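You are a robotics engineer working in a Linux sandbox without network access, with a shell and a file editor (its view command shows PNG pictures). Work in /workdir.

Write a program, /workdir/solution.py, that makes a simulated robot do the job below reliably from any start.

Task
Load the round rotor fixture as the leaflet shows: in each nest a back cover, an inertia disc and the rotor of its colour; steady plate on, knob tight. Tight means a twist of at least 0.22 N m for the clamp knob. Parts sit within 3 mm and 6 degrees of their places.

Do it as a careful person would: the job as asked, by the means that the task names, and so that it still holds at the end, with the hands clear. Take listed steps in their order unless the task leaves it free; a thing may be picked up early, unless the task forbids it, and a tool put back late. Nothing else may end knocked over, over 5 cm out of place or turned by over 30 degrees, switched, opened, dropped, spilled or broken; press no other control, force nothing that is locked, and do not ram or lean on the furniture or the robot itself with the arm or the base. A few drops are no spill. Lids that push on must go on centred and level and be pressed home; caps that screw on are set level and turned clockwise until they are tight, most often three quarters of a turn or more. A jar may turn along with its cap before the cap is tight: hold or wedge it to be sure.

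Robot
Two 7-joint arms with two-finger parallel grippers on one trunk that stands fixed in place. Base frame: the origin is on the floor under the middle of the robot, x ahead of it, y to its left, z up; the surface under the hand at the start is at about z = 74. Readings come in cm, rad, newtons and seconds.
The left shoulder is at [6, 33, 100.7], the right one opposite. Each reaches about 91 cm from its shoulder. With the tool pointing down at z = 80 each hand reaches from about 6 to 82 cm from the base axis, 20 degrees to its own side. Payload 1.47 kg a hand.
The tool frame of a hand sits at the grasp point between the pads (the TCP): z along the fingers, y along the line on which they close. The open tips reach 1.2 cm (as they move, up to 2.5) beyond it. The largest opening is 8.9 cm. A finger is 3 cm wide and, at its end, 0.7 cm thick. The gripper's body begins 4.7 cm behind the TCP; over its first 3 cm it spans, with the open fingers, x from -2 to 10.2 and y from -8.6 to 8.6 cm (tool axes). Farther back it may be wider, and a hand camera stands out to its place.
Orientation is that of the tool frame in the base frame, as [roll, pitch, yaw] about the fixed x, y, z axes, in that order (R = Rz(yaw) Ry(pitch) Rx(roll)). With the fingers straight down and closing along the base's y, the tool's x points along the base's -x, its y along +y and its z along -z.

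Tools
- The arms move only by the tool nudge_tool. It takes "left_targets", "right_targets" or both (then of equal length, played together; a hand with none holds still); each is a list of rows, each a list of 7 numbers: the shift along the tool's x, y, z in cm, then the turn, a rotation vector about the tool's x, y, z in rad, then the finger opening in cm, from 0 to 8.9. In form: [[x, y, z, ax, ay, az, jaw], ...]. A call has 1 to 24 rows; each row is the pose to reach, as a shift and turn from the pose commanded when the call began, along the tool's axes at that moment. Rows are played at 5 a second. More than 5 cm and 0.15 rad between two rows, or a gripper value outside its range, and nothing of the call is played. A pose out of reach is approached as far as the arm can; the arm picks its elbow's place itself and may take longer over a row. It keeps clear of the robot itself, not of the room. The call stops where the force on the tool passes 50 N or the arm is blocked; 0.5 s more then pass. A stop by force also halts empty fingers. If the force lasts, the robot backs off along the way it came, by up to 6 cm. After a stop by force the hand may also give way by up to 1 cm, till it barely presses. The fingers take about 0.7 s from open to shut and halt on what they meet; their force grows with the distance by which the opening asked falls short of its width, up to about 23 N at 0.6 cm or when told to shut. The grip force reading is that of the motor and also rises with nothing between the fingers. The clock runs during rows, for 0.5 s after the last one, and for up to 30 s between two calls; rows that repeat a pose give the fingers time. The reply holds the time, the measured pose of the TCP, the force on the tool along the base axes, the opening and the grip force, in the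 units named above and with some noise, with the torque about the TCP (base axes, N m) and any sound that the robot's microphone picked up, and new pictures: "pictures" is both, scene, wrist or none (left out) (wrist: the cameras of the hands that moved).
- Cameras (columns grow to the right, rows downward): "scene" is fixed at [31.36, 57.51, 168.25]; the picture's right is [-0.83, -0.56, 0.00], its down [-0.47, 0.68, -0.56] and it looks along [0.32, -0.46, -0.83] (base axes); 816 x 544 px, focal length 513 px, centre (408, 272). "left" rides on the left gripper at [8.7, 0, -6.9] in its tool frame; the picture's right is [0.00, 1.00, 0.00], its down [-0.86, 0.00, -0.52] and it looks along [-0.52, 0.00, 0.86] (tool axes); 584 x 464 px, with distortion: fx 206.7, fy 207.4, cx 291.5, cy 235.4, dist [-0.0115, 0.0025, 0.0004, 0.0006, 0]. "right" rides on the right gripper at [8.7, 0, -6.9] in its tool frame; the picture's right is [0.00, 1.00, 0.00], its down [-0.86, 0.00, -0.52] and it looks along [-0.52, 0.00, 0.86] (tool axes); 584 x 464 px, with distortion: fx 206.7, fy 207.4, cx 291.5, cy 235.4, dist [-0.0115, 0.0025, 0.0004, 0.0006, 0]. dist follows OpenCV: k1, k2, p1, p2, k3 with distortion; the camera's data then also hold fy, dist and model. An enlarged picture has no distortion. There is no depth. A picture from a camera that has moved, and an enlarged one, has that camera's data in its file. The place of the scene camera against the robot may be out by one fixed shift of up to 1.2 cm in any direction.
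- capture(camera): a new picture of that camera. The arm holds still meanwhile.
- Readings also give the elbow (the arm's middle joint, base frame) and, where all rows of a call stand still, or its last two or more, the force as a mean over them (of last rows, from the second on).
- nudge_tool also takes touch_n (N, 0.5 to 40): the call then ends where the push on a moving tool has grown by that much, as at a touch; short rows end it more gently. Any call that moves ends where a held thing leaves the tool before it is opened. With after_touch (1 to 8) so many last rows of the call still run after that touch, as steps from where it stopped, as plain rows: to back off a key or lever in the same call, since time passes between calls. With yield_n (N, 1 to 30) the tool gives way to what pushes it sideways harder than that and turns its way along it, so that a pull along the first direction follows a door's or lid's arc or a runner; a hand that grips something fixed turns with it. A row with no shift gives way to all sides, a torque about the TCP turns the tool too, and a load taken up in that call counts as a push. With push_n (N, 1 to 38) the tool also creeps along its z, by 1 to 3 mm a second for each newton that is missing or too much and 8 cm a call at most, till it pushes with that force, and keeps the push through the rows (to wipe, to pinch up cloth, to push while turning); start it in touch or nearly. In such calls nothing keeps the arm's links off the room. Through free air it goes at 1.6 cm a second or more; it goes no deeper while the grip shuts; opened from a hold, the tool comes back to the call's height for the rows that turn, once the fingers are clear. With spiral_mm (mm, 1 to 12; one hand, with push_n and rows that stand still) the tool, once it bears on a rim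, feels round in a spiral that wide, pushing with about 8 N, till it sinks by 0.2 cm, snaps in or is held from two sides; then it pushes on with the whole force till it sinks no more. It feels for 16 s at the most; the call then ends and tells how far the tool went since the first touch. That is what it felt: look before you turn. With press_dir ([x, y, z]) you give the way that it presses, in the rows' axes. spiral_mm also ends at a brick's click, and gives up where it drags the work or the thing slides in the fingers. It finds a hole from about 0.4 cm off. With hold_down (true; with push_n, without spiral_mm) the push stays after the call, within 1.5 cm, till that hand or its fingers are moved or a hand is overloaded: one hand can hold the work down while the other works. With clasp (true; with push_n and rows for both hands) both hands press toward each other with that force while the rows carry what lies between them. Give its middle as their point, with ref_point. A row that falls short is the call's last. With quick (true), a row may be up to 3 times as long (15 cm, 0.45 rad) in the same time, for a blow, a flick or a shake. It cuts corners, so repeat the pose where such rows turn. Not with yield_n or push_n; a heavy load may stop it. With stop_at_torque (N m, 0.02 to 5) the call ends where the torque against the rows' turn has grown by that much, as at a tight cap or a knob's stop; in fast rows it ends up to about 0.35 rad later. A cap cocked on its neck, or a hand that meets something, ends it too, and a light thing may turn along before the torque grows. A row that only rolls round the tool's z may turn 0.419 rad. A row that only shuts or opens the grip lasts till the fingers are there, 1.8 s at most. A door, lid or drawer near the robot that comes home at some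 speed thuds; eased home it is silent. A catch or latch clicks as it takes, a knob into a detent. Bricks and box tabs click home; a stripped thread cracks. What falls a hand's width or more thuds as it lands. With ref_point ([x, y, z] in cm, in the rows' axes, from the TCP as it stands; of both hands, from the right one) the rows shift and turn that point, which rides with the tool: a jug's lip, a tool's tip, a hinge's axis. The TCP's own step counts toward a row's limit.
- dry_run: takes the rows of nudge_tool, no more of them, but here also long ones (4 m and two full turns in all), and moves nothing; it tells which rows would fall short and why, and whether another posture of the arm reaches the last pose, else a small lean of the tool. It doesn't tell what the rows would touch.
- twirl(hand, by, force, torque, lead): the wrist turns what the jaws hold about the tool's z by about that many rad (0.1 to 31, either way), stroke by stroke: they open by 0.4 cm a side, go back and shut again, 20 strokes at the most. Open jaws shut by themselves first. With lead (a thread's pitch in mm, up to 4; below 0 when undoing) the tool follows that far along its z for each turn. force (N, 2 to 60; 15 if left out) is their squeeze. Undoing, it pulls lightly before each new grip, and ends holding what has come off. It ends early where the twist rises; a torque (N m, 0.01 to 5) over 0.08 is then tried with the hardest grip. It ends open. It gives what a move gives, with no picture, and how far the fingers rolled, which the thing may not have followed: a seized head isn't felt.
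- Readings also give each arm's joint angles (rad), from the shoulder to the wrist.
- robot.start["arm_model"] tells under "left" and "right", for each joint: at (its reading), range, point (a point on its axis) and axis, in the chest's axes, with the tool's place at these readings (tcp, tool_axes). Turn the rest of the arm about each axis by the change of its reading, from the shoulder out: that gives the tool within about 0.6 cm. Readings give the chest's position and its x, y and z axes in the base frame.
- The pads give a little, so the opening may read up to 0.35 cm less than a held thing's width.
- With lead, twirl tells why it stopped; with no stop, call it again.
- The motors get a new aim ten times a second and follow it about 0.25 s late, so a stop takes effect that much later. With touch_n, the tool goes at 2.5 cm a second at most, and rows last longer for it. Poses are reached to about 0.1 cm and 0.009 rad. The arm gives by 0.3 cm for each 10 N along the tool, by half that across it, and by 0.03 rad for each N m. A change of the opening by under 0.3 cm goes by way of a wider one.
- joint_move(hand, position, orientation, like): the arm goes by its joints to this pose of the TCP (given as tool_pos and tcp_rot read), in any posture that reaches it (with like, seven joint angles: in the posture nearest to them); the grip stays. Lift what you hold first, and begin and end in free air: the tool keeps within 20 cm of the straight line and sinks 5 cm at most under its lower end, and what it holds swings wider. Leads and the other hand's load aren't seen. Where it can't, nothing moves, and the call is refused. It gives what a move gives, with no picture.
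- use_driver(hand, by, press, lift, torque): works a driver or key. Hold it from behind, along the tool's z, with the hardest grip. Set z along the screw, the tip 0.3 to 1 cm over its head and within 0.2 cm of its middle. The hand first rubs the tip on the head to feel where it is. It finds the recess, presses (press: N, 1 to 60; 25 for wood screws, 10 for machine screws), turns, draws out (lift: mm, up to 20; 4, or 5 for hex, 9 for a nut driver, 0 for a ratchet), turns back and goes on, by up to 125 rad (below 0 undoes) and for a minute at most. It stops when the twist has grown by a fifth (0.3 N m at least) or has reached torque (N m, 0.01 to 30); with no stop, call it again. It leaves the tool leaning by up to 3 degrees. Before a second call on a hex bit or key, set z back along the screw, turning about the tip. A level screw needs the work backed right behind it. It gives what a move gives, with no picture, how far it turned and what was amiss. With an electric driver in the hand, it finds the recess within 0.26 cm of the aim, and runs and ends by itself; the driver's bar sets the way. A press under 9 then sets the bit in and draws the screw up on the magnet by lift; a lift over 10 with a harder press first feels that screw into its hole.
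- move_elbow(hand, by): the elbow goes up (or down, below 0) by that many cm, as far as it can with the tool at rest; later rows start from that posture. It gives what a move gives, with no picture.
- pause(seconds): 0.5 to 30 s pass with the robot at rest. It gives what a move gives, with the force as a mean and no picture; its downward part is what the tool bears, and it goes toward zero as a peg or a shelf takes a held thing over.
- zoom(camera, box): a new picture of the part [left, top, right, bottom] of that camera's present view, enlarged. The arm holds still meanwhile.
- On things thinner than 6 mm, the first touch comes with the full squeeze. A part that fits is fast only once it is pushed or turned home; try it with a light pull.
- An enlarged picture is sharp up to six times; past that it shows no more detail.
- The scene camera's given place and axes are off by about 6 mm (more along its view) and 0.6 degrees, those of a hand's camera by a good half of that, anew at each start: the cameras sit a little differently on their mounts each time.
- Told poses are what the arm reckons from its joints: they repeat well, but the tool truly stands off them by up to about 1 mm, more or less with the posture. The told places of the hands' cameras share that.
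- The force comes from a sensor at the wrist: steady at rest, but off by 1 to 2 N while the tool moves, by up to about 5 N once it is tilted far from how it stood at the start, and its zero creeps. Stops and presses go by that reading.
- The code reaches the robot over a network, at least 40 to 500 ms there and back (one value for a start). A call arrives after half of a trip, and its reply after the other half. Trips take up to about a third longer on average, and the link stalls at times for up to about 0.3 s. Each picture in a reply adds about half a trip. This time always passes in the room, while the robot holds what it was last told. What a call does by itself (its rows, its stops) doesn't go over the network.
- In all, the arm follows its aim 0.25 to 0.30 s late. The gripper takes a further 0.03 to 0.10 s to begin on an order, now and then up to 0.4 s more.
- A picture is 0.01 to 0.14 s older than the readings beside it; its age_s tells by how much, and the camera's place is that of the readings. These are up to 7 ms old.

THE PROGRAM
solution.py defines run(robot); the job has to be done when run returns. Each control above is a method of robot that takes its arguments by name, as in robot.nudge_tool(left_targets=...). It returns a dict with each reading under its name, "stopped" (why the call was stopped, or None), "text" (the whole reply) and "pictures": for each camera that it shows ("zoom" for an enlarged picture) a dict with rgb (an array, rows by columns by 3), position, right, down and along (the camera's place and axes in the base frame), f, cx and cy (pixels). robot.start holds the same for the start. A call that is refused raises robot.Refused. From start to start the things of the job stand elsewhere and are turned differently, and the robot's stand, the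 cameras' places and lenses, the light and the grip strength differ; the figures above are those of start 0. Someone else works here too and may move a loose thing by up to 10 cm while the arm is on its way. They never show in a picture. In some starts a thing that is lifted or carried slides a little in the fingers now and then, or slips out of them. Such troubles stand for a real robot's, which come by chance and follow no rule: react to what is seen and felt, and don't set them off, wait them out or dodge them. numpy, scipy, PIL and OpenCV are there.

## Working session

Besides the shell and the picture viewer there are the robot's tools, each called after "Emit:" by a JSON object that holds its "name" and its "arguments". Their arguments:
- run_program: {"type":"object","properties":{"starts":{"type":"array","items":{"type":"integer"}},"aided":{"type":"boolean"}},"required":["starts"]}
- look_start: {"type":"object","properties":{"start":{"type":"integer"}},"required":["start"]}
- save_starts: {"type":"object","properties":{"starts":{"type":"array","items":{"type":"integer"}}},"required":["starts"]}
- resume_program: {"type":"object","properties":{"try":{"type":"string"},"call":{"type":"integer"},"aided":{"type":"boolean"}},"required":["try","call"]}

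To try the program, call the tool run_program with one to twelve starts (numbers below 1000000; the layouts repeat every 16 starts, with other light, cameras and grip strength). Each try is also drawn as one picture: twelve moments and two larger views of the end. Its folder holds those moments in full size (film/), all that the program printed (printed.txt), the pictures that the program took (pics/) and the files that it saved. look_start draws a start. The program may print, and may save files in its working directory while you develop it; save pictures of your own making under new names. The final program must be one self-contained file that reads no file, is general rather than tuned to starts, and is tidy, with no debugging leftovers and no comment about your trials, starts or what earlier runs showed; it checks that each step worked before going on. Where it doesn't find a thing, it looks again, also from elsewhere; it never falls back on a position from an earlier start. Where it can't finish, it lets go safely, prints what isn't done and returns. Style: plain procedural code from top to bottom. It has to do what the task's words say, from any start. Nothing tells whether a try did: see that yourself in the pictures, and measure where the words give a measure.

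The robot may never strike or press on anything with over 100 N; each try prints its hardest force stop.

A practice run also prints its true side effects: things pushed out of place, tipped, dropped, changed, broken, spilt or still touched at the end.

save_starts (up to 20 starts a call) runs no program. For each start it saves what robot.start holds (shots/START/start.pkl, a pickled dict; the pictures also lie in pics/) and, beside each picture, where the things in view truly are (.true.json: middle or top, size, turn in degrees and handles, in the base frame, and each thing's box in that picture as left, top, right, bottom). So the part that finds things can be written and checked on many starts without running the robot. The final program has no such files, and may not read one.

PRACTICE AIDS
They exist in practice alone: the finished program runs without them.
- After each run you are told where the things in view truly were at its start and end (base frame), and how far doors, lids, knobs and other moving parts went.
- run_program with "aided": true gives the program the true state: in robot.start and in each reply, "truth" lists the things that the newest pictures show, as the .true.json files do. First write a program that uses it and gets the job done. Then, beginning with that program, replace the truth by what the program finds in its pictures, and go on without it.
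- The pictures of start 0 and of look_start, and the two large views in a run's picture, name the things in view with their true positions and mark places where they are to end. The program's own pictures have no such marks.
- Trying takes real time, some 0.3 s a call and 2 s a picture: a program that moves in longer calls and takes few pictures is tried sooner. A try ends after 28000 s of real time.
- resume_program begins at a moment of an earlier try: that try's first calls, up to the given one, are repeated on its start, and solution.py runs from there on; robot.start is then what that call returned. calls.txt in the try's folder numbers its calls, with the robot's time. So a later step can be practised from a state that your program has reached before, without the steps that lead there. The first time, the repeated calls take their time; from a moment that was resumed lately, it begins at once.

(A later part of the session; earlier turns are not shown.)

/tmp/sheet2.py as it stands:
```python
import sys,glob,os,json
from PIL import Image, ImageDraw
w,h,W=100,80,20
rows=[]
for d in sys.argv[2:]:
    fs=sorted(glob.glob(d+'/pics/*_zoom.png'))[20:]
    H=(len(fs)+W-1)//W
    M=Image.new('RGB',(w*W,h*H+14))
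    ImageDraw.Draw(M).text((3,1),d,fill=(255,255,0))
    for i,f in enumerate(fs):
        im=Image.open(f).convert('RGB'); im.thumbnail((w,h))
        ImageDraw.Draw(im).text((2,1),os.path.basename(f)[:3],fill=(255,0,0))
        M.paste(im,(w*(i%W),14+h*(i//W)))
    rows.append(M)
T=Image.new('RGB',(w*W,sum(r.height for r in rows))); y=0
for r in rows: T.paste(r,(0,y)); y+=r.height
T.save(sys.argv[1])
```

View /tmp/end045.png

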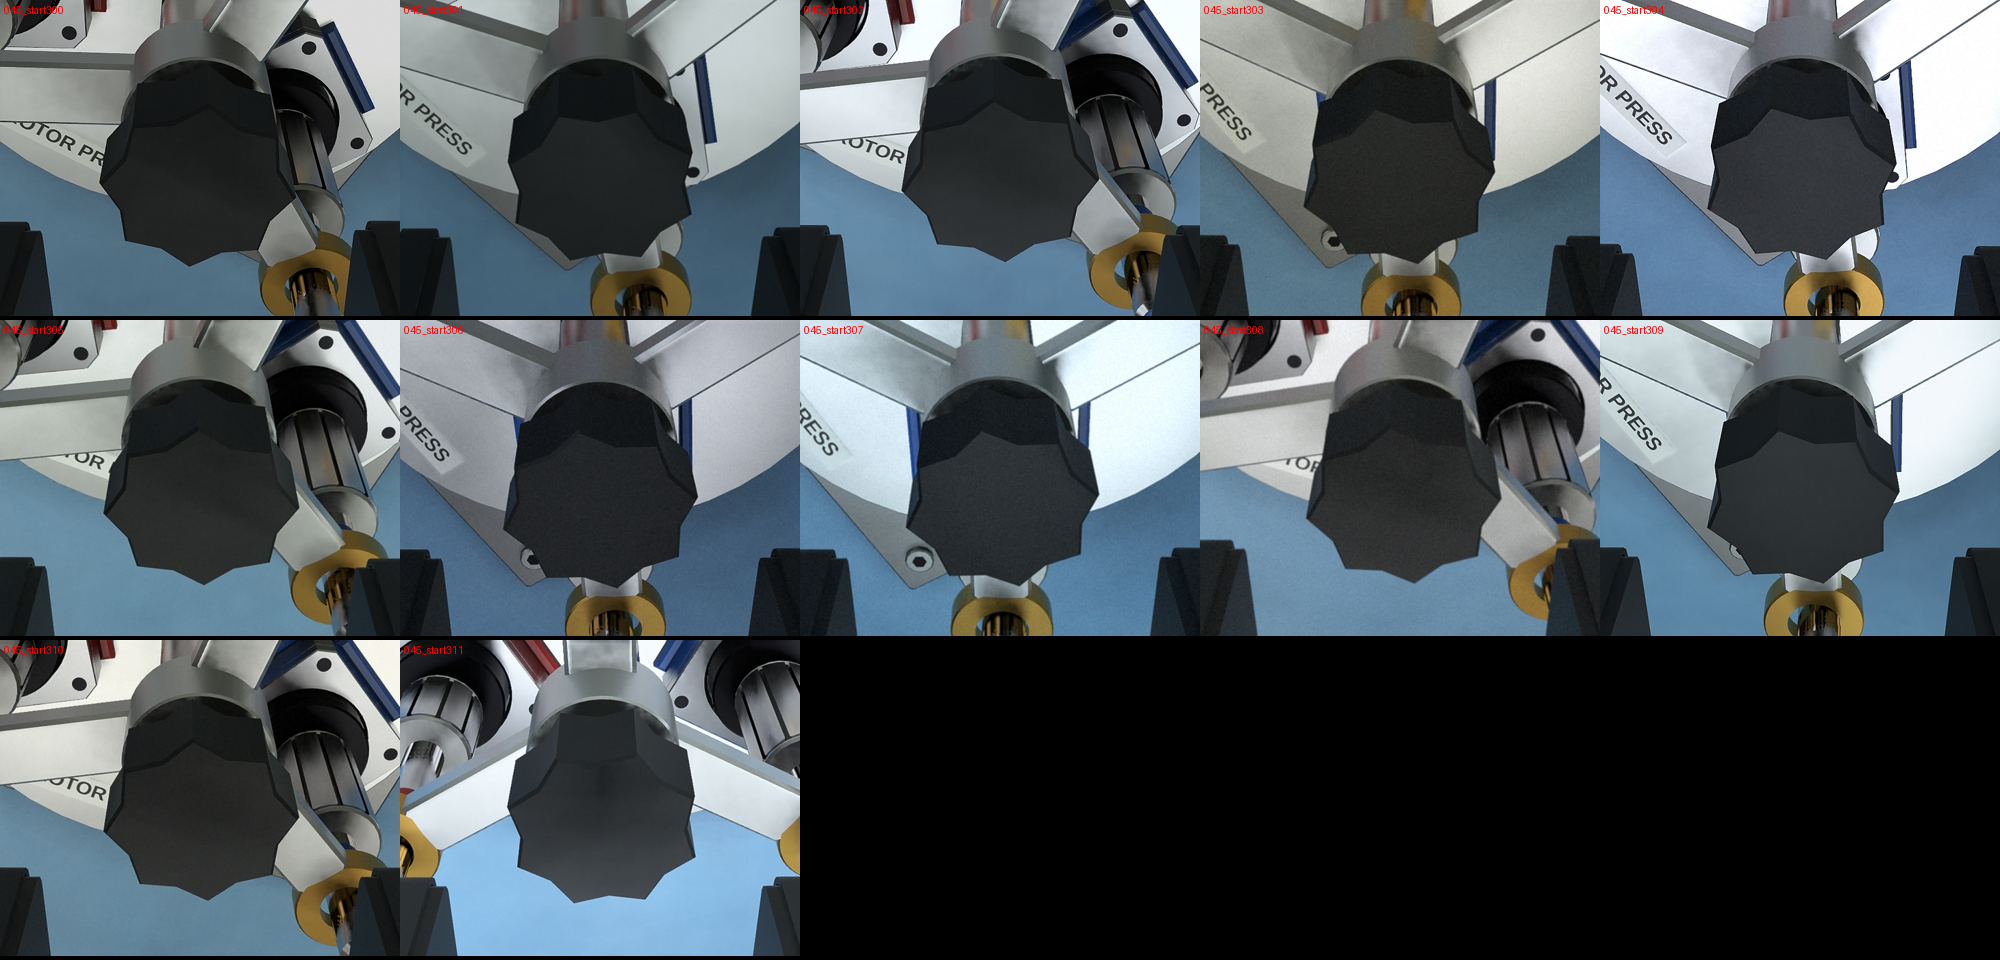

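View /tmp/a.png

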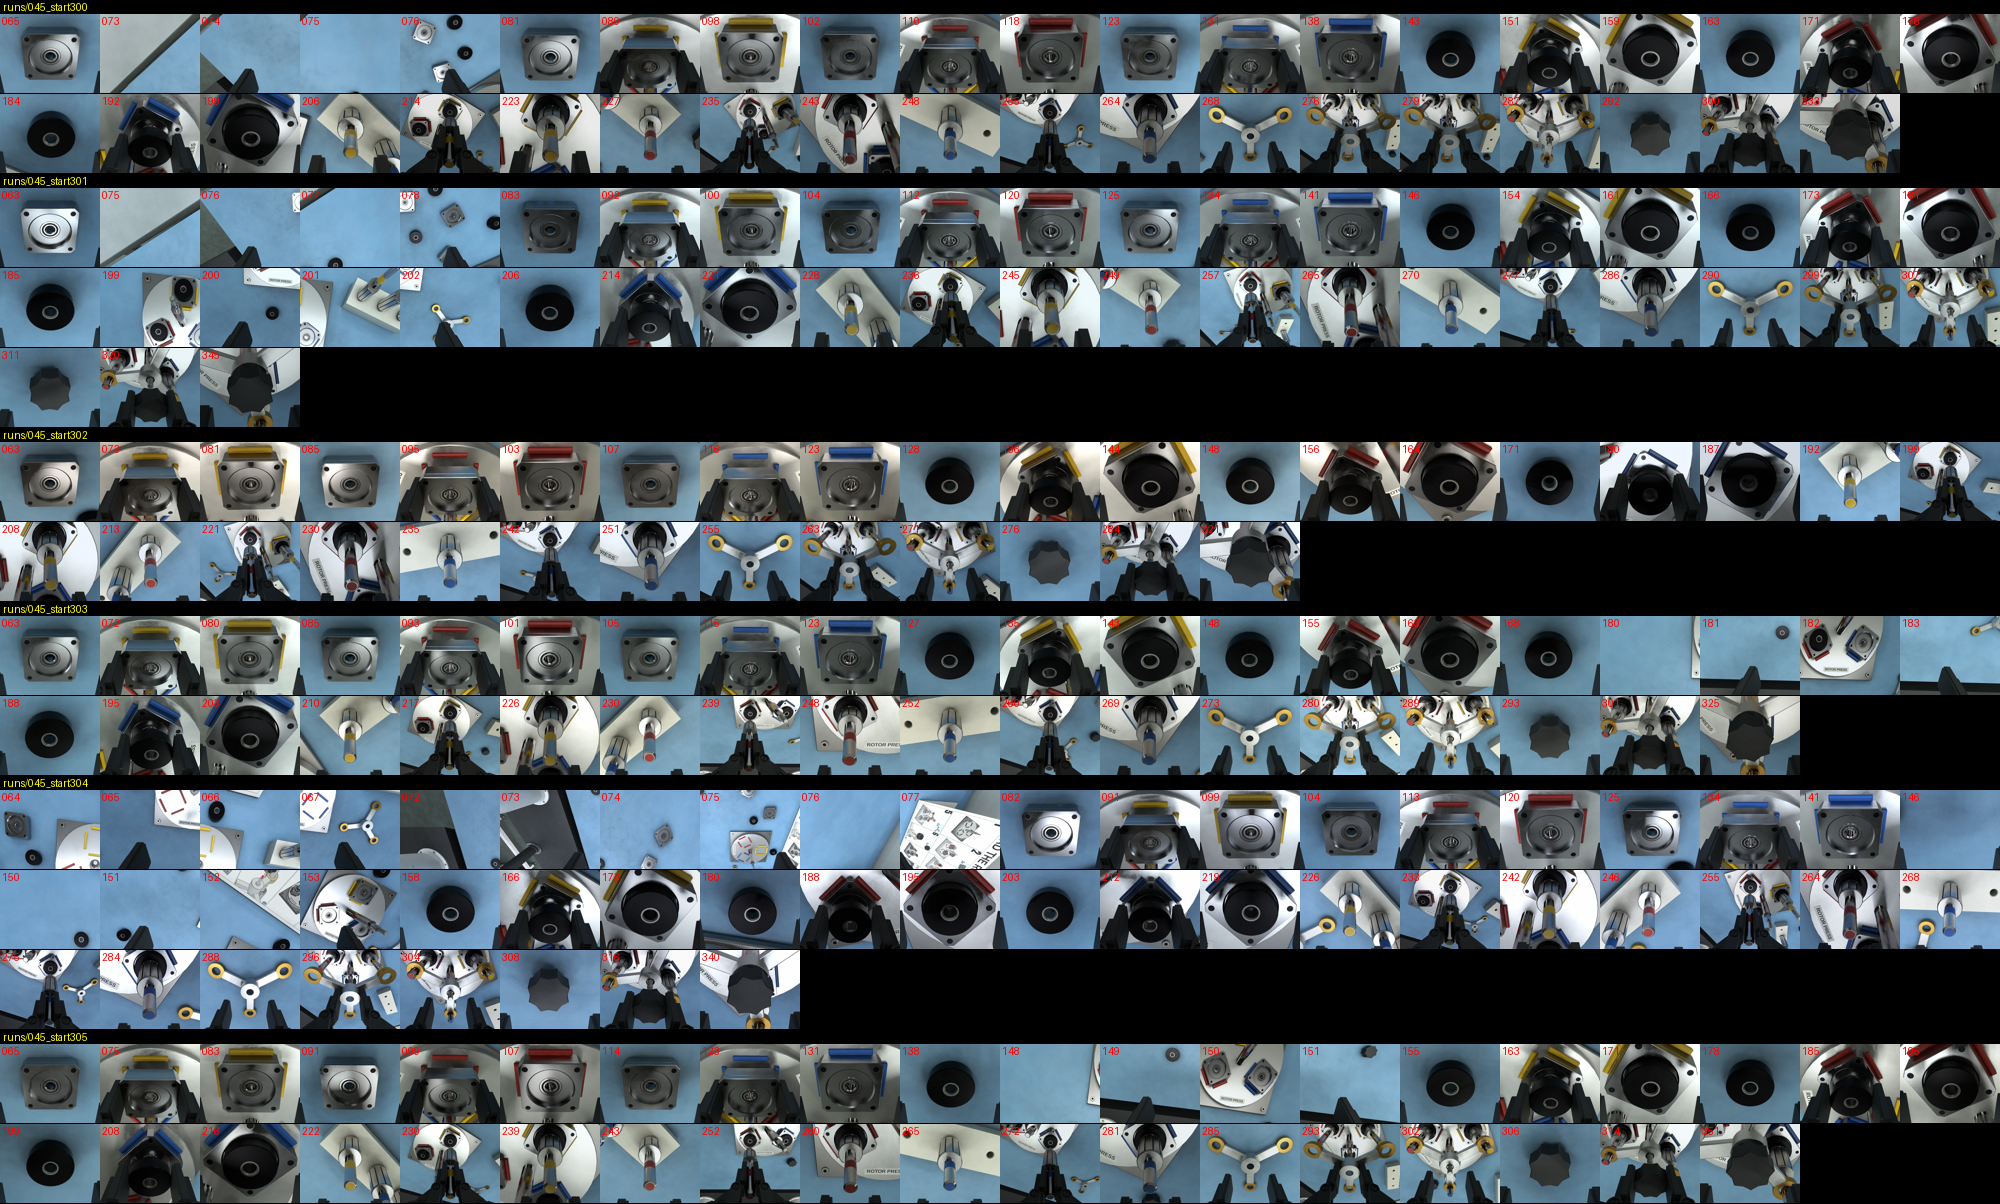

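View /tmp/b.png

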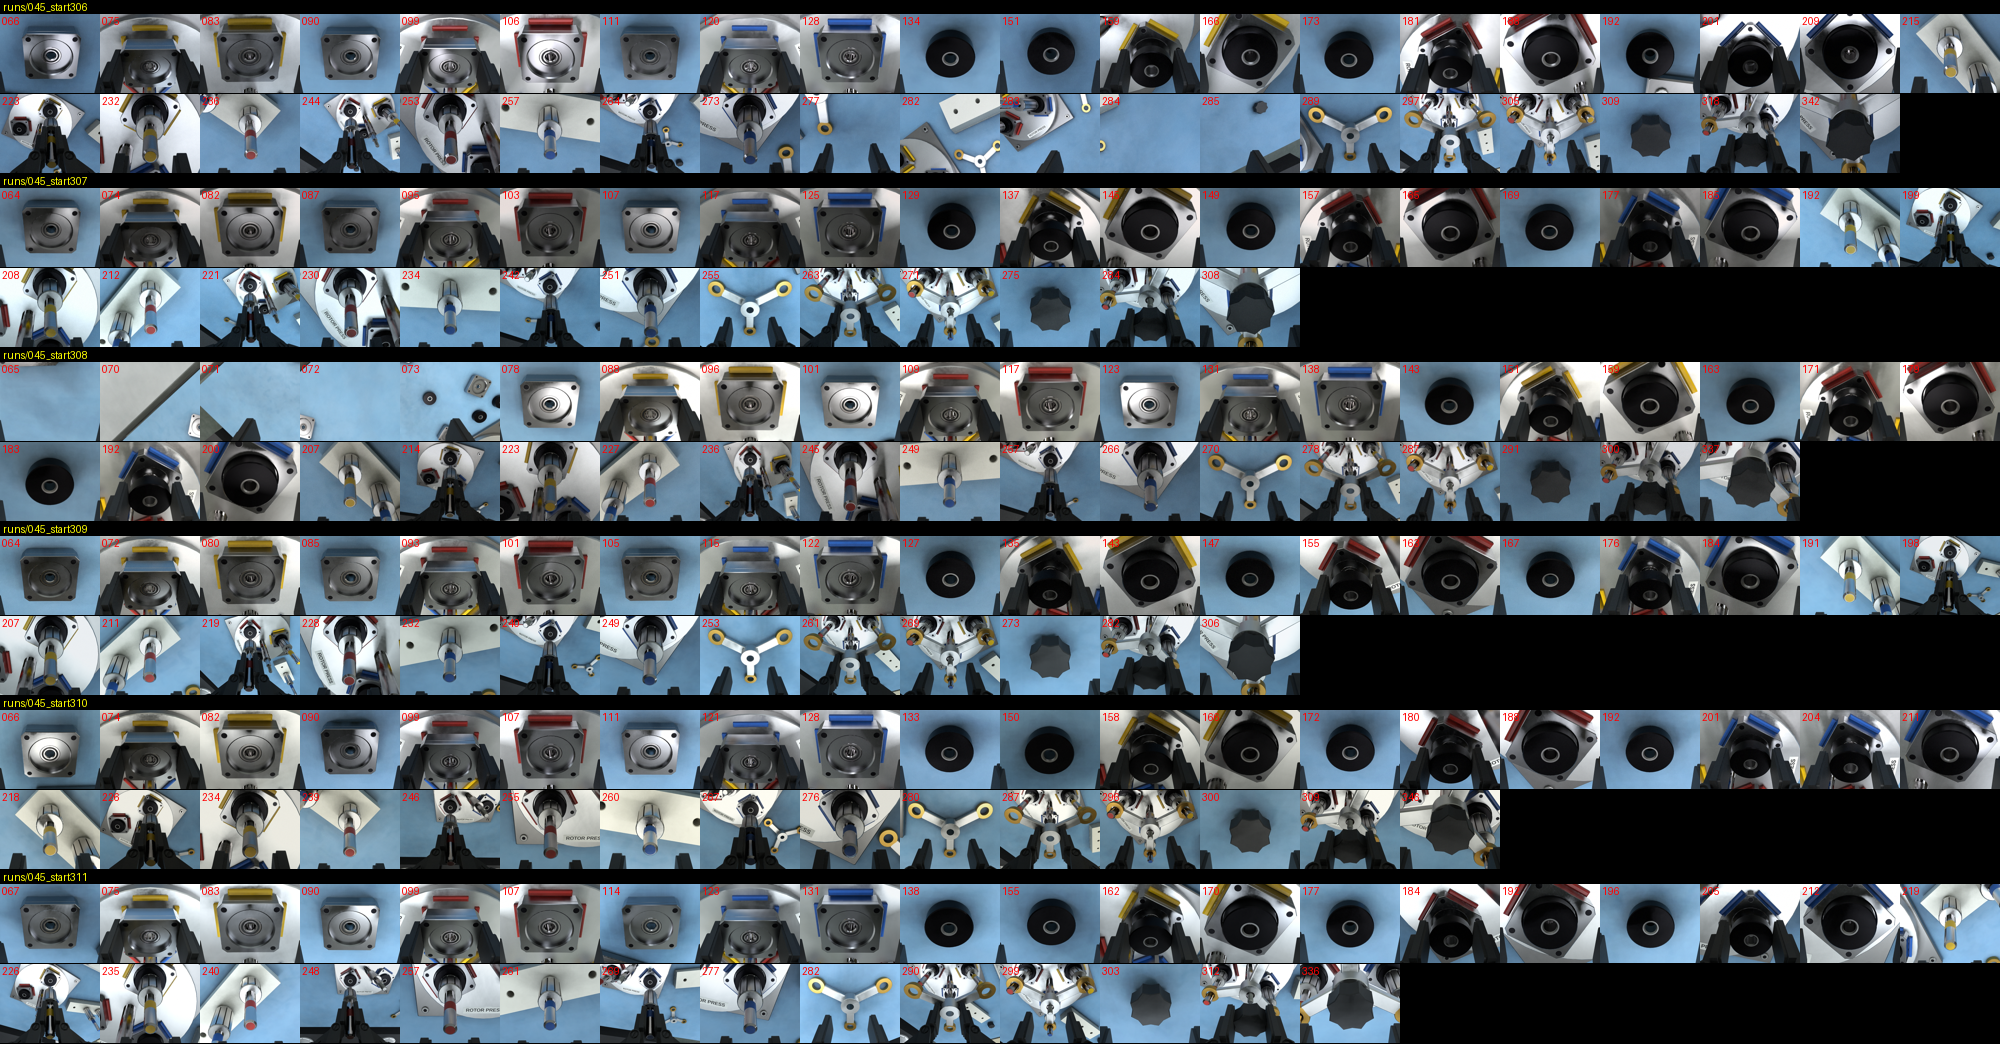

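View /workdir/runs/045_start301/film.png

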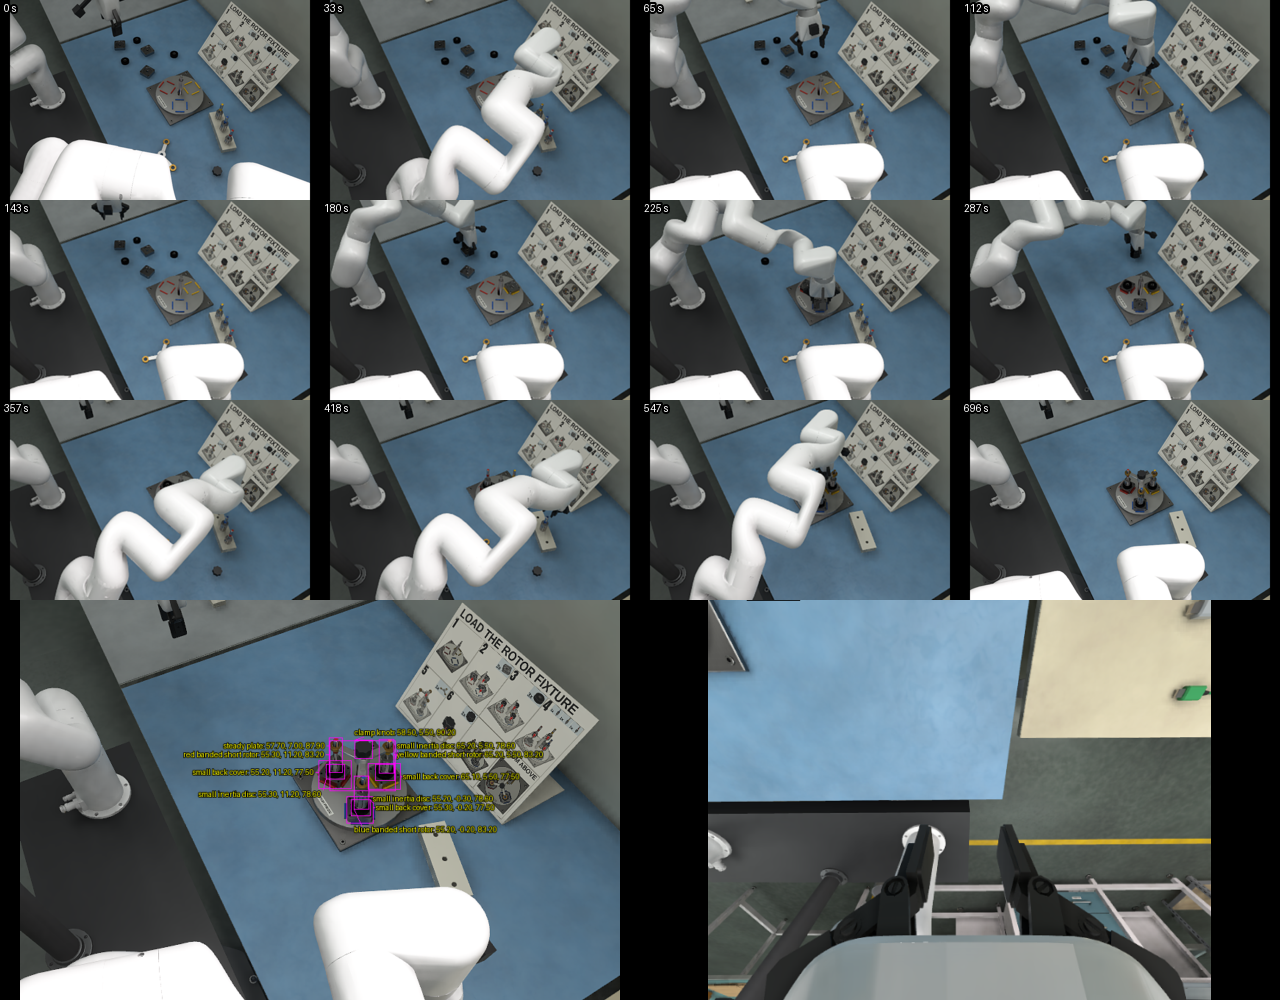

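Emit:
{"name": "run_program", "arguments": {"starts": [312,313,314,315,316,317,318,319,320,321,322,323], "aided": false}}

```text
start 312: the program ran to its end; ended at 719 s after 291 calls; force stops 0; side effects: none; picture: runs/046_start312/film.png
truly, at the start (base frame, cm): small back cover middle [51.7, 13.6, 74.9], turned -92.0 degrees; small inertia disc middle [45.7, -10.8, 74.7], turned 175.0 degrees; red banded short rotor middle [76.0, -35.3, 80.8], turned -70.0 degrees; small back cover middle [66.2, 13.9, 74.9], turned -130.0 degrees; small inertia disc middle [74.4, 25.3, 74.7], turned -119.0 degrees; yellow banded short rotor middle [71.9, -24.0, 80.8], turned -70.0 degrees; small back cover middle [59.4, 32.2, 74.9], turned -100.0 degrees; small inertia disc middle [77.2, 34.1, 74.7], turned 170.0 degrees; blue banded short rotor middle [74.0, -29.6, 80.8], turned -70.0 degrees; steady plate middle [44.9, -25.9, 75.1], turned 68.0 degrees; clamp knob middle [59.8, -20.6, 75.2], turned -92.0 degrees
truly, at the end (base frame, cm): small back cover middle [70.1, -4.4, 77.5], turned 180.0 degrees; small inertia disc middle [70.1, -4.4, 78.6], turned -178.0 degrees; red banded short rotor middle [60.3, 1.2, 83.2], turned -46.0 degrees; small back cover middle [60.2, -10.2, 77.5], turned 150.0 degrees; small inertia disc middle [60.3, 1.2, 78.6], turned -25.0 degrees; yellow banded short rotor middle [70.1, -4.4, 83.2], turned -34.0 degrees; small back cover middle [60.3, 1.2, 77.5], turned 30.0 degrees; small inertia disc middle [60.2, -10.2, 78.6], turned 151.0 degrees; blue banded short rotor middle [60.2, -10.2, 83.2], turned -48.0 degrees; steady plate middle [62.7, -5.9, 87.9], turned 150.0 degrees; clamp knob middle [63.5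, -4.5, 90.2], turned -17.0 degrees
The fixture is loaded and the knob is tight.

start 313: the program ran to its end; ended at 644 s after 273 calls; force stops 0; side effects: none; picture: runs/046_start313/film.png
truly, at the start (base frame, cm): small back cover middle [67.6, 15.5, 74.9], turned -60.0 degrees; small inertia disc middle [69.1, 25.8, 74.7], turned -122.0 degrees; red banded short rotor middle [64.5, -33.4, 80.8], turned -80.0 degrees; small back cover middle [46.4, 22.0, 74.9], turned -81.0 degrees; small inertia disc middle [56.9, 12.2, 74.7], turned 106.0 degrees; yellow banded short rotor middle [62.3, -21.6, 80.8], turned -80.0 degrees; small back cover middle [59.3, 35.4, 74.9], turned 175.0 degrees; small inertia disc middle [34.3, 22.7, 74.7], turned -148.0 degrees; blue banded short rotor middle [63.4, -27.5, 80.8], turned -80.0 degrees; steady plate middle [42.4, -27.1, 75.1], turned 165.0 degrees; clamp knob middle [60.3, -42.4, 75.2], turned 20.0 degrees
truly, at the end (base frame, cm): small back cover middle [55.2, -10.3, 77.5], turned -120.0 degrees; small inertia disc middle [65.2, -4.5, 78.6], turned -138.0 degrees; red banded short rotor middle [55.3, 1.2, 83.2], turned -51.0 degrees; small back cover middle [55.3, 1.2, 77.5], turned 30.0 degrees; small inertia disc middle [55.3, 1.1, 78.6], turned -163.0 degrees; yellow banded short rotor middle [65.2, -4.5, 83.2], turned -20.0 degrees; small back cover middle [65.2, -4.5, 77.5], turned 180.0 degrees; small inertia disc middle [55.3, -10.3, 78.6], turned 147.0 degrees; blue banded short rotor middle [55.3, -10.3, 83.2], turned -51.0 degrees; steady plate middle [60.1, -4.5, 87.9], turned -90.0 degrees; clamp knob middle [58.5, -4.5, 90.2], turned 25.0 degrees
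The fixture is loaded and the knob is tight.

start 314: the program ran to its end; ended at 788 s after 308 calls; force stops 0; side effects: none; picture: runs/046_start314/film.png
truly, at the start (base frame, cm): small back cover middle [72.2, 31.1, 74.9], turned -103.0 degrees; small inertia disc middle [73.4, 20.0, 74.7], turned 107.0 degrees; red banded short rotor middle [60.0, -25.7, 80.8], turned -110.0 degrees; small back cover middle [51.9, 29.7, 74.9], turned -116.0 degrees; small inertia disc middle [60.6, 28.7, 74.7], turned -57.0 degrees; yellow banded short rotor middle [64.0, -14.4, 80.8], turned -110.0 degrees; small back cover middle [56.2, 50.6, 74.9], turned -150.0 degrees; small inertia disc middle [44.9, 51.5, 74.7], turned 15.0 degrees; blue banded short rotor middle [62.0, -20.0, 80.8], turned -110.0 degrees; steady plate middle [46.6, -7.9, 75.1], turned -3.0 degrees; clamp knob middle [46.5, -22.3, 75.2], turned -127.0 degrees
truly, at the end (base frame, cm): small back cover middle [55.2, 16.1, 77.5], turned 30.0 degrees; small inertia disc middle [55.3, 4.8, 78.6], turned 25.0 degrees; red banded short rotor middle [55.2, 16.1, 83.2], turned -49.0 degrees; small back cover middle [55.2, 4.8, 77.5], turned 150.0 degrees; small inertia disc middle [55.2, 16.1, 78.6], turned 36.0 degrees; yellow banded short rotor middle [65.2, 10.5, 83.2], turned -113.0 degrees; small back cover middle [65.2, 10.5, 77.5], turned -180.0 degrees; small inertia disc middle [65.2, 10.4, 78.6], turned -30.0 degrees; blue banded short rotor middle [55.3, 4.8, 83.2], turned -80.0 degrees; steady plate middle [57.7, 11.9, 87.9], turned 30.0 degrees; clamp knob middle [58.5, 10.5, 90.2], turned -157.0 degrees
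The fixture is loaded and the knob is tight.

start 315: the program ran to its end; ended at 757 s after 301 calls; force stops 0; side effects: none; picture: runs/046_start315/film.png
truly, at the start (base frame, cm): small back cover middle [72.6, 22.5, 74.9], turned 7.0 degrees; small inertia disc middle [60.1, 21.1, 74.7], turned 178.0 degrees; red banded short rotor middle [61.1, -30.9, 80.8], turned -100.0 degrees; small back cover middle [50.5, 23.1, 74.9], turned -122.0 degrees; small inertia disc middle [64.9, 29.0, 74.7], turned -88.0 degrees; yellow banded short rotor middle [63.2, -19.1, 80.8], turned -100.0 degrees; small back cover middle [56.4, 38.2, 74.9], turned -78.0 degrees; small inertia disc middle [65.3, 40.2, 74.7], turned -44.0 degrees; blue banded short rotor middle [62.1, -25.0, 80.8], turned -100.0 degrees; steady plate middle [64.4, -45.1, 75.1], turned -158.0 degrees; clamp knob middle [50.5, -18.3, 75.2], turned 7.0 degrees
truly, at the end (base frame, cm): small back cover middle [55.3, -5.2, 77.5], turned -120.0 degrees; small inertia disc middle [55.3, -5.2, 78.6], turned 96.0 degrees; red banded short rotor middle [55.2, 6.2, 83.2], turned -48.0 degrees; small back cover middle [55.2, 6.2, 77.5], turned 30.0 degrees; small inertia disc middle [55.2, 6.2, 78.6], turned 7.0 degrees; yellow banded short rotor middle [65.1, 0.5, 83.2], turned -111.0 degrees; small back cover middle [65.1, 0.5, 77.5], turned -90.0 degrees; small inertia disc middle [65.1, 0.5, 78.6], turned -22.0 degrees; blue banded short rotor middle [55.3, -5.2, 83.2], turned -73.0 degrees; steady plate middle [60.2, 0.5, 87.9], turned -89.0 degrees; clamp knob middle [58.5, 0.5, 90.2], turned -17.0 degrees
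The fixture is loaded and the knob is tight.

start 316: the program ran to its end; ended at 652 s after 274 calls; force stops 0; side effects: none; picture: runs/046_start316/film.png
truly, at the start (base frame, cm): small back cover middle [41.8, 17.5, 74.9], turned -83.0 degrees; small inertia disc middle [74.2, 12.1, 74.7], turned -174.0 degrees; red banded short rotor middle [67.4, -27.0, 80.8], turned -114.0 degrees; small back cover middle [52.7, 23.5, 74.9], turned -108.0 degrees; small inertia disc middle [62.0, 24.6, 74.7], turned -48.0 degrees; yellow banded short rotor middle [72.4, -16.1, 80.8], turned -114.0 degrees; small back cover middle [50.7, 42.8, 74.9], turned -58.0 degrees; small inertia disc middle [64.3, 34.7, 74.7], turned 124.0 degrees; blue banded short rotor middle [69.9, -21.6, 80.8], turned -114.0 degrees; steady plate middle [47.3, -23.1, 75.1], turned 63.0 degrees; clamp knob middle [65.7, -36.6, 75.2], turned 8.0 degrees
truly, at the end (base frame, cm): small back cover middle [55.3, -5.2, 77.5], turned 150.0 degrees; small inertia disc middle [55.3, -5.2, 78.6], turned -146.0 degrees; red banded short rotor middle [55.2, 6.1, 83.2], turned -59.0 degrees; small back cover middle [55.2, 6.2, 77.5], turned 30.0 degrees; small inertia disc middle [55.3, 6.1, 78.6], turned 48.0 degrees; yellow banded short rotor middle [65.1, 0.5, 83.2], turned -106.0 degrees; small back cover middle [65.2, 0.4, 77.5], turned -90.0 degrees; small inertia disc middle [65.1, 0.5, 78.6], turned 95.0 degrees; blue banded short rotor middle [55.2, -5.2, 83.2], turned -88.0 degrees; steady plate middle [57.7, -1.0, 87.9], turned 150.0 degrees; clamp knob middle [58.5, 0.5, 90.2], turned 29.0 degrees
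The fixture is loaded and the knob is tight.

start 317: the program ran to its end; ended at 654 s after 273 calls; force stops 0; side effects: none; picture: runs/046_start317/film.png
truly, at the start (base frame, cm): small back cover middle [52.0, 25.5, 74.9], turned 116.0 degrees; small inertia disc middle [69.6, 29.6, 74.7], turned 63.0 degrees; red banded short rotor middle [63.1, -24.8, 80.8], turned -107.0 degrees; small back cover middle [58.5, 38.3, 74.9], turned -85.0 degrees; small inertia disc middle [45.3, 37.4, 74.7], turned 107.0 degrees; yellow banded short rotor middle [66.6, -13.3, 80.8], turned -107.0 degrees; small back cover middle [47.4, 48.7, 74.9], turned -24.0 degrees; small inertia disc middle [57.2, 48.1, 74.7], turned -103.0 degrees; blue banded short rotor middle [64.9, -19.0, 80.8], turned -107.0 degrees; steady plate middle [38.3, -15.4, 75.1], turned -46.0 degrees; clamp knob middle [53.0, -32.6, 75.2], turned 144.0 degrees
truly, at the end (base frame, cm): small back cover middle [55.2, -0.3, 77.5], turned -30.0 degrees; small inertia disc middle [55.2, -0.2, 78.6], turned -12.0 degrees; red banded short rotor middle [55.3, 11.3, 83.2], turned -55.0 degrees; small back cover middle [55.2, 11.3, 77.5], turned 30.0 degrees; small inertia disc middle [55.3, 11.3, 78.6], turned -164.0 degrees; yellow banded short rotor middle [65.2, 5.5, 83.2], turned -115.0 degrees; small back cover middle [65.2, 5.5, 77.5], turned -90.0 degrees; small inertia disc middle [65.2, 5.5, 78.6], turned -156.0 degrees; blue banded short rotor middle [55.2, -0.2, 83.2], turned -89.0 degrees; steady plate middle [57.7, 7.0, 87.9], turned 30.0 degrees; clamp knob middle [58.5, 5.5, 90.2], turned 162.0 degrees
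The fixture is loaded and the knob is tight.

start 318: the program ran to its end; ended at 815 s after 284 calls; force stops 0; side effects: none; picture: runs/046_start318/film.png
truly, at the start (base frame, cm): small back cover middle [44.2, 17.5, 74.9], turned -108.0 degrees; small inertia disc middle [75.9, -3.2, 74.7], turned -90.0 degrees; red banded short rotor middle [66.2, -34.6, 80.8], turned -70.0 degrees; small back cover middle [59.6, 21.9, 74.9], turned -135.0 degrees; small inertia disc middle [68.7, 20.4, 74.7], turned 95.0 degrees; yellow banded short rotor middle [62.1, -23.4, 80.8], turned -70.0 degrees; small back cover middle [65.4, 41.5, 74.9], turned 26.0 degrees; small inertia disc middle [61.3, 33.2, 74.7], turned 58.0 degrees; blue banded short rotor middle [64.1, -29.0, 80.8], turned -70.0 degrees; steady plate middle [34.8, -8.1, 75.1], turned 12.0 degrees; clamp knob middle [48.5, -49.5, 75.2], turned 33.0 degrees
truly, at the end (base frame, cm): small back cover middle [55.3, -5.2, 77.5], turned 150.0 degrees; small inertia disc middle [55.3, -5.2, 78.6], turned -19.0 degrees; red banded short rotor middle [55.2, 6.3, 83.2], turned 23.0 degrees; small back cover middle [55.1, 6.2, 77.5], turned 30.0 degrees; small inertia disc middle [55.2, 6.3, 78.6], turned -160.0 degrees; yellow banded short rotor middle [65.2, 0.5, 83.2], turned -25.0 degrees; small back cover middle [65.2, 0.6, 77.5], turned 0.0 degrees; small inertia disc middle [65.2, 0.5, 78.6], turned 29.0 degrees; blue banded short rotor middle [55.3, -5.2, 83.2], turned -48.0 degrees; steady plate middle [57.7, 2.0, 87.9], turned 30.0 degrees; clamp knob middle [58.5, 0.5, 90.2], turned 72.0 degrees
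The fixture is loaded and the knob is tight.

start 319: the program ran to its end; ended at 635 s after 271 calls; force stops 0; side effects: none; picture: runs/046_start319/film.png
truly, at the start (base frame, cm): small back cover middle [58.3, 20.0, 74.9], turned -76.0 degrees; small inertia disc middle [43.1, 16.0, 74.7], turned -151.0 degrees; red banded short rotor middle [71.0, -36.3, 80.8], turned -75.0 degrees; small back cover middle [70.9, 29.4, 74.9], turned -81.0 degrees; small inertia disc middle [76.0, 11.7, 74.7], turned -125.0 degrees; yellow banded short rotor middle [68.0, -24.7, 80.8], turned -75.0 degrees; small back cover middle [60.0, 39.3, 74.9], turned -157.0 degrees; small inertia disc middle [49.8, 32.6, 74.7], turned 136.0 degrees; blue banded short rotor middle [69.5, -30.5, 80.8], turned -75.0 degrees; steady plate middle [43.4, -25.4, 75.1], turned -96.0 degrees; clamp knob middle [54.9, -31.5, 75.2], turned -32.0 degrees
truly, at the end (base frame, cm): small back cover middle [55.2, -10.3, 77.5], turned 150.0 degrees; small inertia disc middle [55.3, 1.2, 78.6], turned -38.0 degrees; red banded short rotor middle [55.3, 1.2, 83.2], turned -46.0 degrees; small back cover middle [55.3, 1.2, 77.5], turned 30.0 degrees; small inertia disc middle [55.3, -10.3, 78.6], turned -91.0 degrees; yellow banded short rotor middle [65.1, -4.5, 83.2], turned -18.0 degrees; small back cover middle [65.2, -4.5, 77.5], turned -180.0 degrees; small inertia disc middle [65.2, -4.5, 78.6], turned 165.0 degrees; blue banded short rotor middle [55.2, -10.3, 83.2], turned -49.0 degrees; steady plate middle [60.2, -4.5, 87.9], turned -90.0 degrees; clamp knob middle [58.5, -4.5, 90.2], turned -17.0 degrees
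The fixture is loaded and the knob is tight.

start 320: the program ran to its end; ended at 727 s after 310 calls; force stops 0; side effects: none; picture: runs/046_start320/film.png
truly, at the start (base frame, cm): small back cover middle [66.7, 22.5, 74.9], turned -89.0 degrees; small inertia disc middle [73.4, -2.6, 74.7], turned -49.0 degrees; red banded short rotor middle [64.9, -34.3, 80.8], turned -92.0 degrees; small back cover middle [55.7, 33.1, 74.9], turned -116.0 degrees; small inertia disc middle [59.3, 18.4, 74.7], turned -73.0 degrees; yellow banded short rotor middle [65.3, -22.3, 80.8], turned -92.0 degrees; small back cover middle [60.7, 43.3, 74.9], turned -56.0 degrees; small inertia disc middle [33.9, 33.3, 74.7], turned 99.0 degrees; blue banded short rotor middle [65.1, -28.3, 80.8], turned -92.0 degrees; steady plate middle [50.9, -20.8, 75.1], turned 14.0 degrees; clamp knob middle [77.3, -27.2, 75.2], turned -112.0 degrees
truly, at the end (base frame, cm): small back cover middle [55.3, -5.2, 77.5], turned 150.0 degrees; small inertia disc middle [55.3, 6.3, 78.6], turned -67.0 degrees; red banded short rotor middle [55.2, 6.2, 83.2], turned 29.0 degrees; small back cover middle [55.2, 6.2, 77.5], turned 30.0 degrees; small inertia disc middle [65.2, 0.4, 78.6], turned -94.0 degrees; yellow banded short rotor middle [65.2, 0.4, 83.2], turned -103.0 degrees; small back cover middle [65.2, 0.5, 77.5], turned -90.0 degrees; small inertia disc middle [55.3, -5.2, 78.6], turned 143.0 degrees; blue banded short rotor middle [55.3, -5.2, 83.2], turned -62.0 degrees; steady plate middle [57.7, 2.0, 87.9], turned 30.0 degrees; clamp knob middle [58.5, 0.5, 90.2], turned -156.0 degrees
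The fixture is loaded and the knob is tight.

start 321: the program ran to its end; ended at 747 s after 290 calls; force stops 0; side effects: none; picture: runs/046_start321/film.png
truly, at the start (base frame, cm): small back cover middle [57.2, 14.2, 74.9], turned -102.0 degrees; small inertia disc middle [39.6, 3.9, 74.7], turned 141.0 degrees; red banded short rotor middle [65.7, -41.0, 80.8], turned -104.0 degrees; small back cover middle [42.4, 14.3, 74.9], turned -84.0 degrees; small inertia disc middle [67.9, 21.2, 74.7], turned -87.0 degrees; yellow banded short rotor middle [68.6, -29.4, 80.8], turned -104.0 degrees; small back cover middle [38.9, 39.5, 74.9], turned -162.0 degrees; small inertia disc middle [63.3, 38.2, 74.7], turned 128.0 degrees; blue banded short rotor middle [67.1, -35.2, 80.8], turned -104.0 degrees; steady plate middle [44.3, -38.5, 75.1], turned -119.0 degrees; clamp knob middle [43.4, -17.6, 75.2], turned -68.0 degrees
truly, at the end (base frame, cm): small back cover middle [55.2, -10.3, 77.5], turned 150.0 degrees; small inertia disc middle [55.2, -10.3, 78.6], turned 91.0 degrees; red banded short rotor middle [55.2, 1.3, 83.2], turned -73.0 degrees; small back cover middle [55.2, 1.3, 77.5], turned -60.0 degrees; small inertia disc middle [55.2, 1.2, 78.6], turned 18.0 degrees; yellow banded short rotor middle [65.2, -4.5, 83.2], turned -108.0 degrees; small back cover middle [65.2, -4.5, 77.5], turned -180.0 degrees; small inertia disc middle [65.2, -4.5, 78.6], turned 89.0 degrees; blue banded short rotor middle [55.2, -10.3, 83.2], turned -78.0 degrees; steady plate middle [60.2, -4.4, 87.9], turned -90.0 degrees; clamp knob middle [58.5, -4.5, 90.2], turned -111.0 degrees
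The fixture is loaded and the knob is tight.

start 322: the program ran to its end; ended at 752 s after 292 calls; force stops 0; side effects: none; picture: runs/046_start322/film.png
truly, at the start (base frame, cm): small back cover middle [57.2, 15.0, 74.9], turned -78.0 degrees; small inertia disc middle [77.1, 7.1, 74.7], turned 101.0 degrees; red banded short rotor middle [69.8, -36.0, 80.8], turned -99.0 degrees; small back cover middle [62.2, 27.2, 74.9], turned 72.0 degrees; small inertia disc middle [68.5, 13.5, 74.7], turned -82.0 degrees; yellow banded short rotor middle [71.6, -24.2, 80.8], turned -99.0 degrees; small back cover middle [60.9, 41.7, 74.9], turned -160.0 degrees; small inertia disc middle [71.9, 31.3, 74.7], turned 147.0 degrees; blue banded short rotor middle [70.7, -30.1, 80.8], turned -99.0 degrees; steady plate middle [50.9, -26.7, 75.1], turned -168.0 degrees; clamp knob middle [42.0, -39.5, 75.2], turned 14.0 degrees
truly, at the end (base frame, cm): small back cover middle [70.2, -4.5, 77.5], turned -90.0 degrees; small inertia disc middle [60.2, -10.2, 78.6], turned 108.0 degrees; red banded short rotor middle [60.2, 1.2, 83.2], turned -66.0 degrees; small back cover middle [60.2, -10.2, 77.5], turned -30.0 degrees; small inertia disc middle [60.2, 1.2, 78.6], turned 19.0 degrees; yellow banded short rotor middle [70.2, -4.4, 83.2], turned -112.0 degrees; small back cover middle [60.3, 1.2, 77.5], turned -60.0 degrees; small inertia disc middle [70.2, -4.4, 78.6], turned 132.0 degrees; blue banded short rotor middle [60.2, -10.3, 83.2], turned -69.0 degrees; steady plate middle [65.2, -4.5, 87.9], turned -90.0 degrees; clamp knob middle [63.5, -4.5, 90.2], turned 24.0 degrees
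The fixture is loaded and the knob is tight.

start 323: the program ran to its end; ended at 667 s after 274 calls; force stops 0; side effects: none; picture: runs/046_start323/film.png
truly, at the start (base frame, cm): small back cover middle [52.7, 20.4, 74.9], turned -72.0 degrees; small inertia disc middle [42.1, 5.7, 74.7], turned -45.0 degrees; red banded short rotor middle [70.1, -34.1, 80.8], turned -82.0 degrees; small back cover middle [43.2, 18.9, 74.9], turned -112.0 degrees; small inertia disc middle [63.5, 20.9, 74.7], turned -109.0 degrees; yellow banded short rotor middle [68.5, -22.2, 80.8], turned -82.0 degrees; small back cover middle [49.3, 32.2, 74.9], turned -88.0 degrees; small inertia disc middle [63.5, 39.3, 74.7], turned 121.0 degrees; blue banded short rotor middle [69.3, -28.1, 80.8], turned -82.0 degrees; steady plate middle [36.9, -12.8, 75.1], turned 145.0 degrees; clamp knob middle [48.5, -36.0, 75.2], turned 3.0 degrees
truly, at the end (base frame, cm): small back cover middle [55.2, -5.3, 77.5], turned 150.0 degrees; small inertia disc middle [55.3, -5.3, 78.6], turned -110.0 degrees; red banded short rotor middle [55.3, 6.2, 83.2], turned 18.0 degrees; small back cover middle [55.3, 6.2, 77.5], turned 30.0 degrees; small inertia disc middle [55.3, 6.2, 78.6], turned -2.0 degrees; yellow banded short rotor middle [65.0, 0.5, 83.2], turned -97.0 degrees; small back cover middle [65.0, 0.5, 77.5], turned -90.0 degrees; small inertia disc middle [65.0, 0.5, 78.6], turned 83.0 degrees; blue banded short rotor middle [55.2, -5.3, 83.2], turned -58.0 degrees; steady plate middle [57.7, -0.9, 87.9], turned 150.0 degrees; clamp knob middle [58.5, 0.5, 90.2], turned 28.0 degrees
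The fixture is loaded and the knob is tight.
```

```bash
cd /workdir && python3 /tmp/sheet2.py /tmp/a.png runs/046_start31[2-7] && python3 /tmp/sheet2.py /tmp/b.png runs/046_start31[89] runs/046_start32*; for d in runs/046_start*; do echo -n "$(basename $d):$(ls $d/pics/*_zoom.png | wc -l) "; done
```

```text
046_start312:58 046_start313:53 046_start314:60 046_start315:66 046_start316:53 046_start317:53 046_start318:58 046_start319:53 046_start320:57 046_start321:63 046_start322:54 046_start323:53 
```

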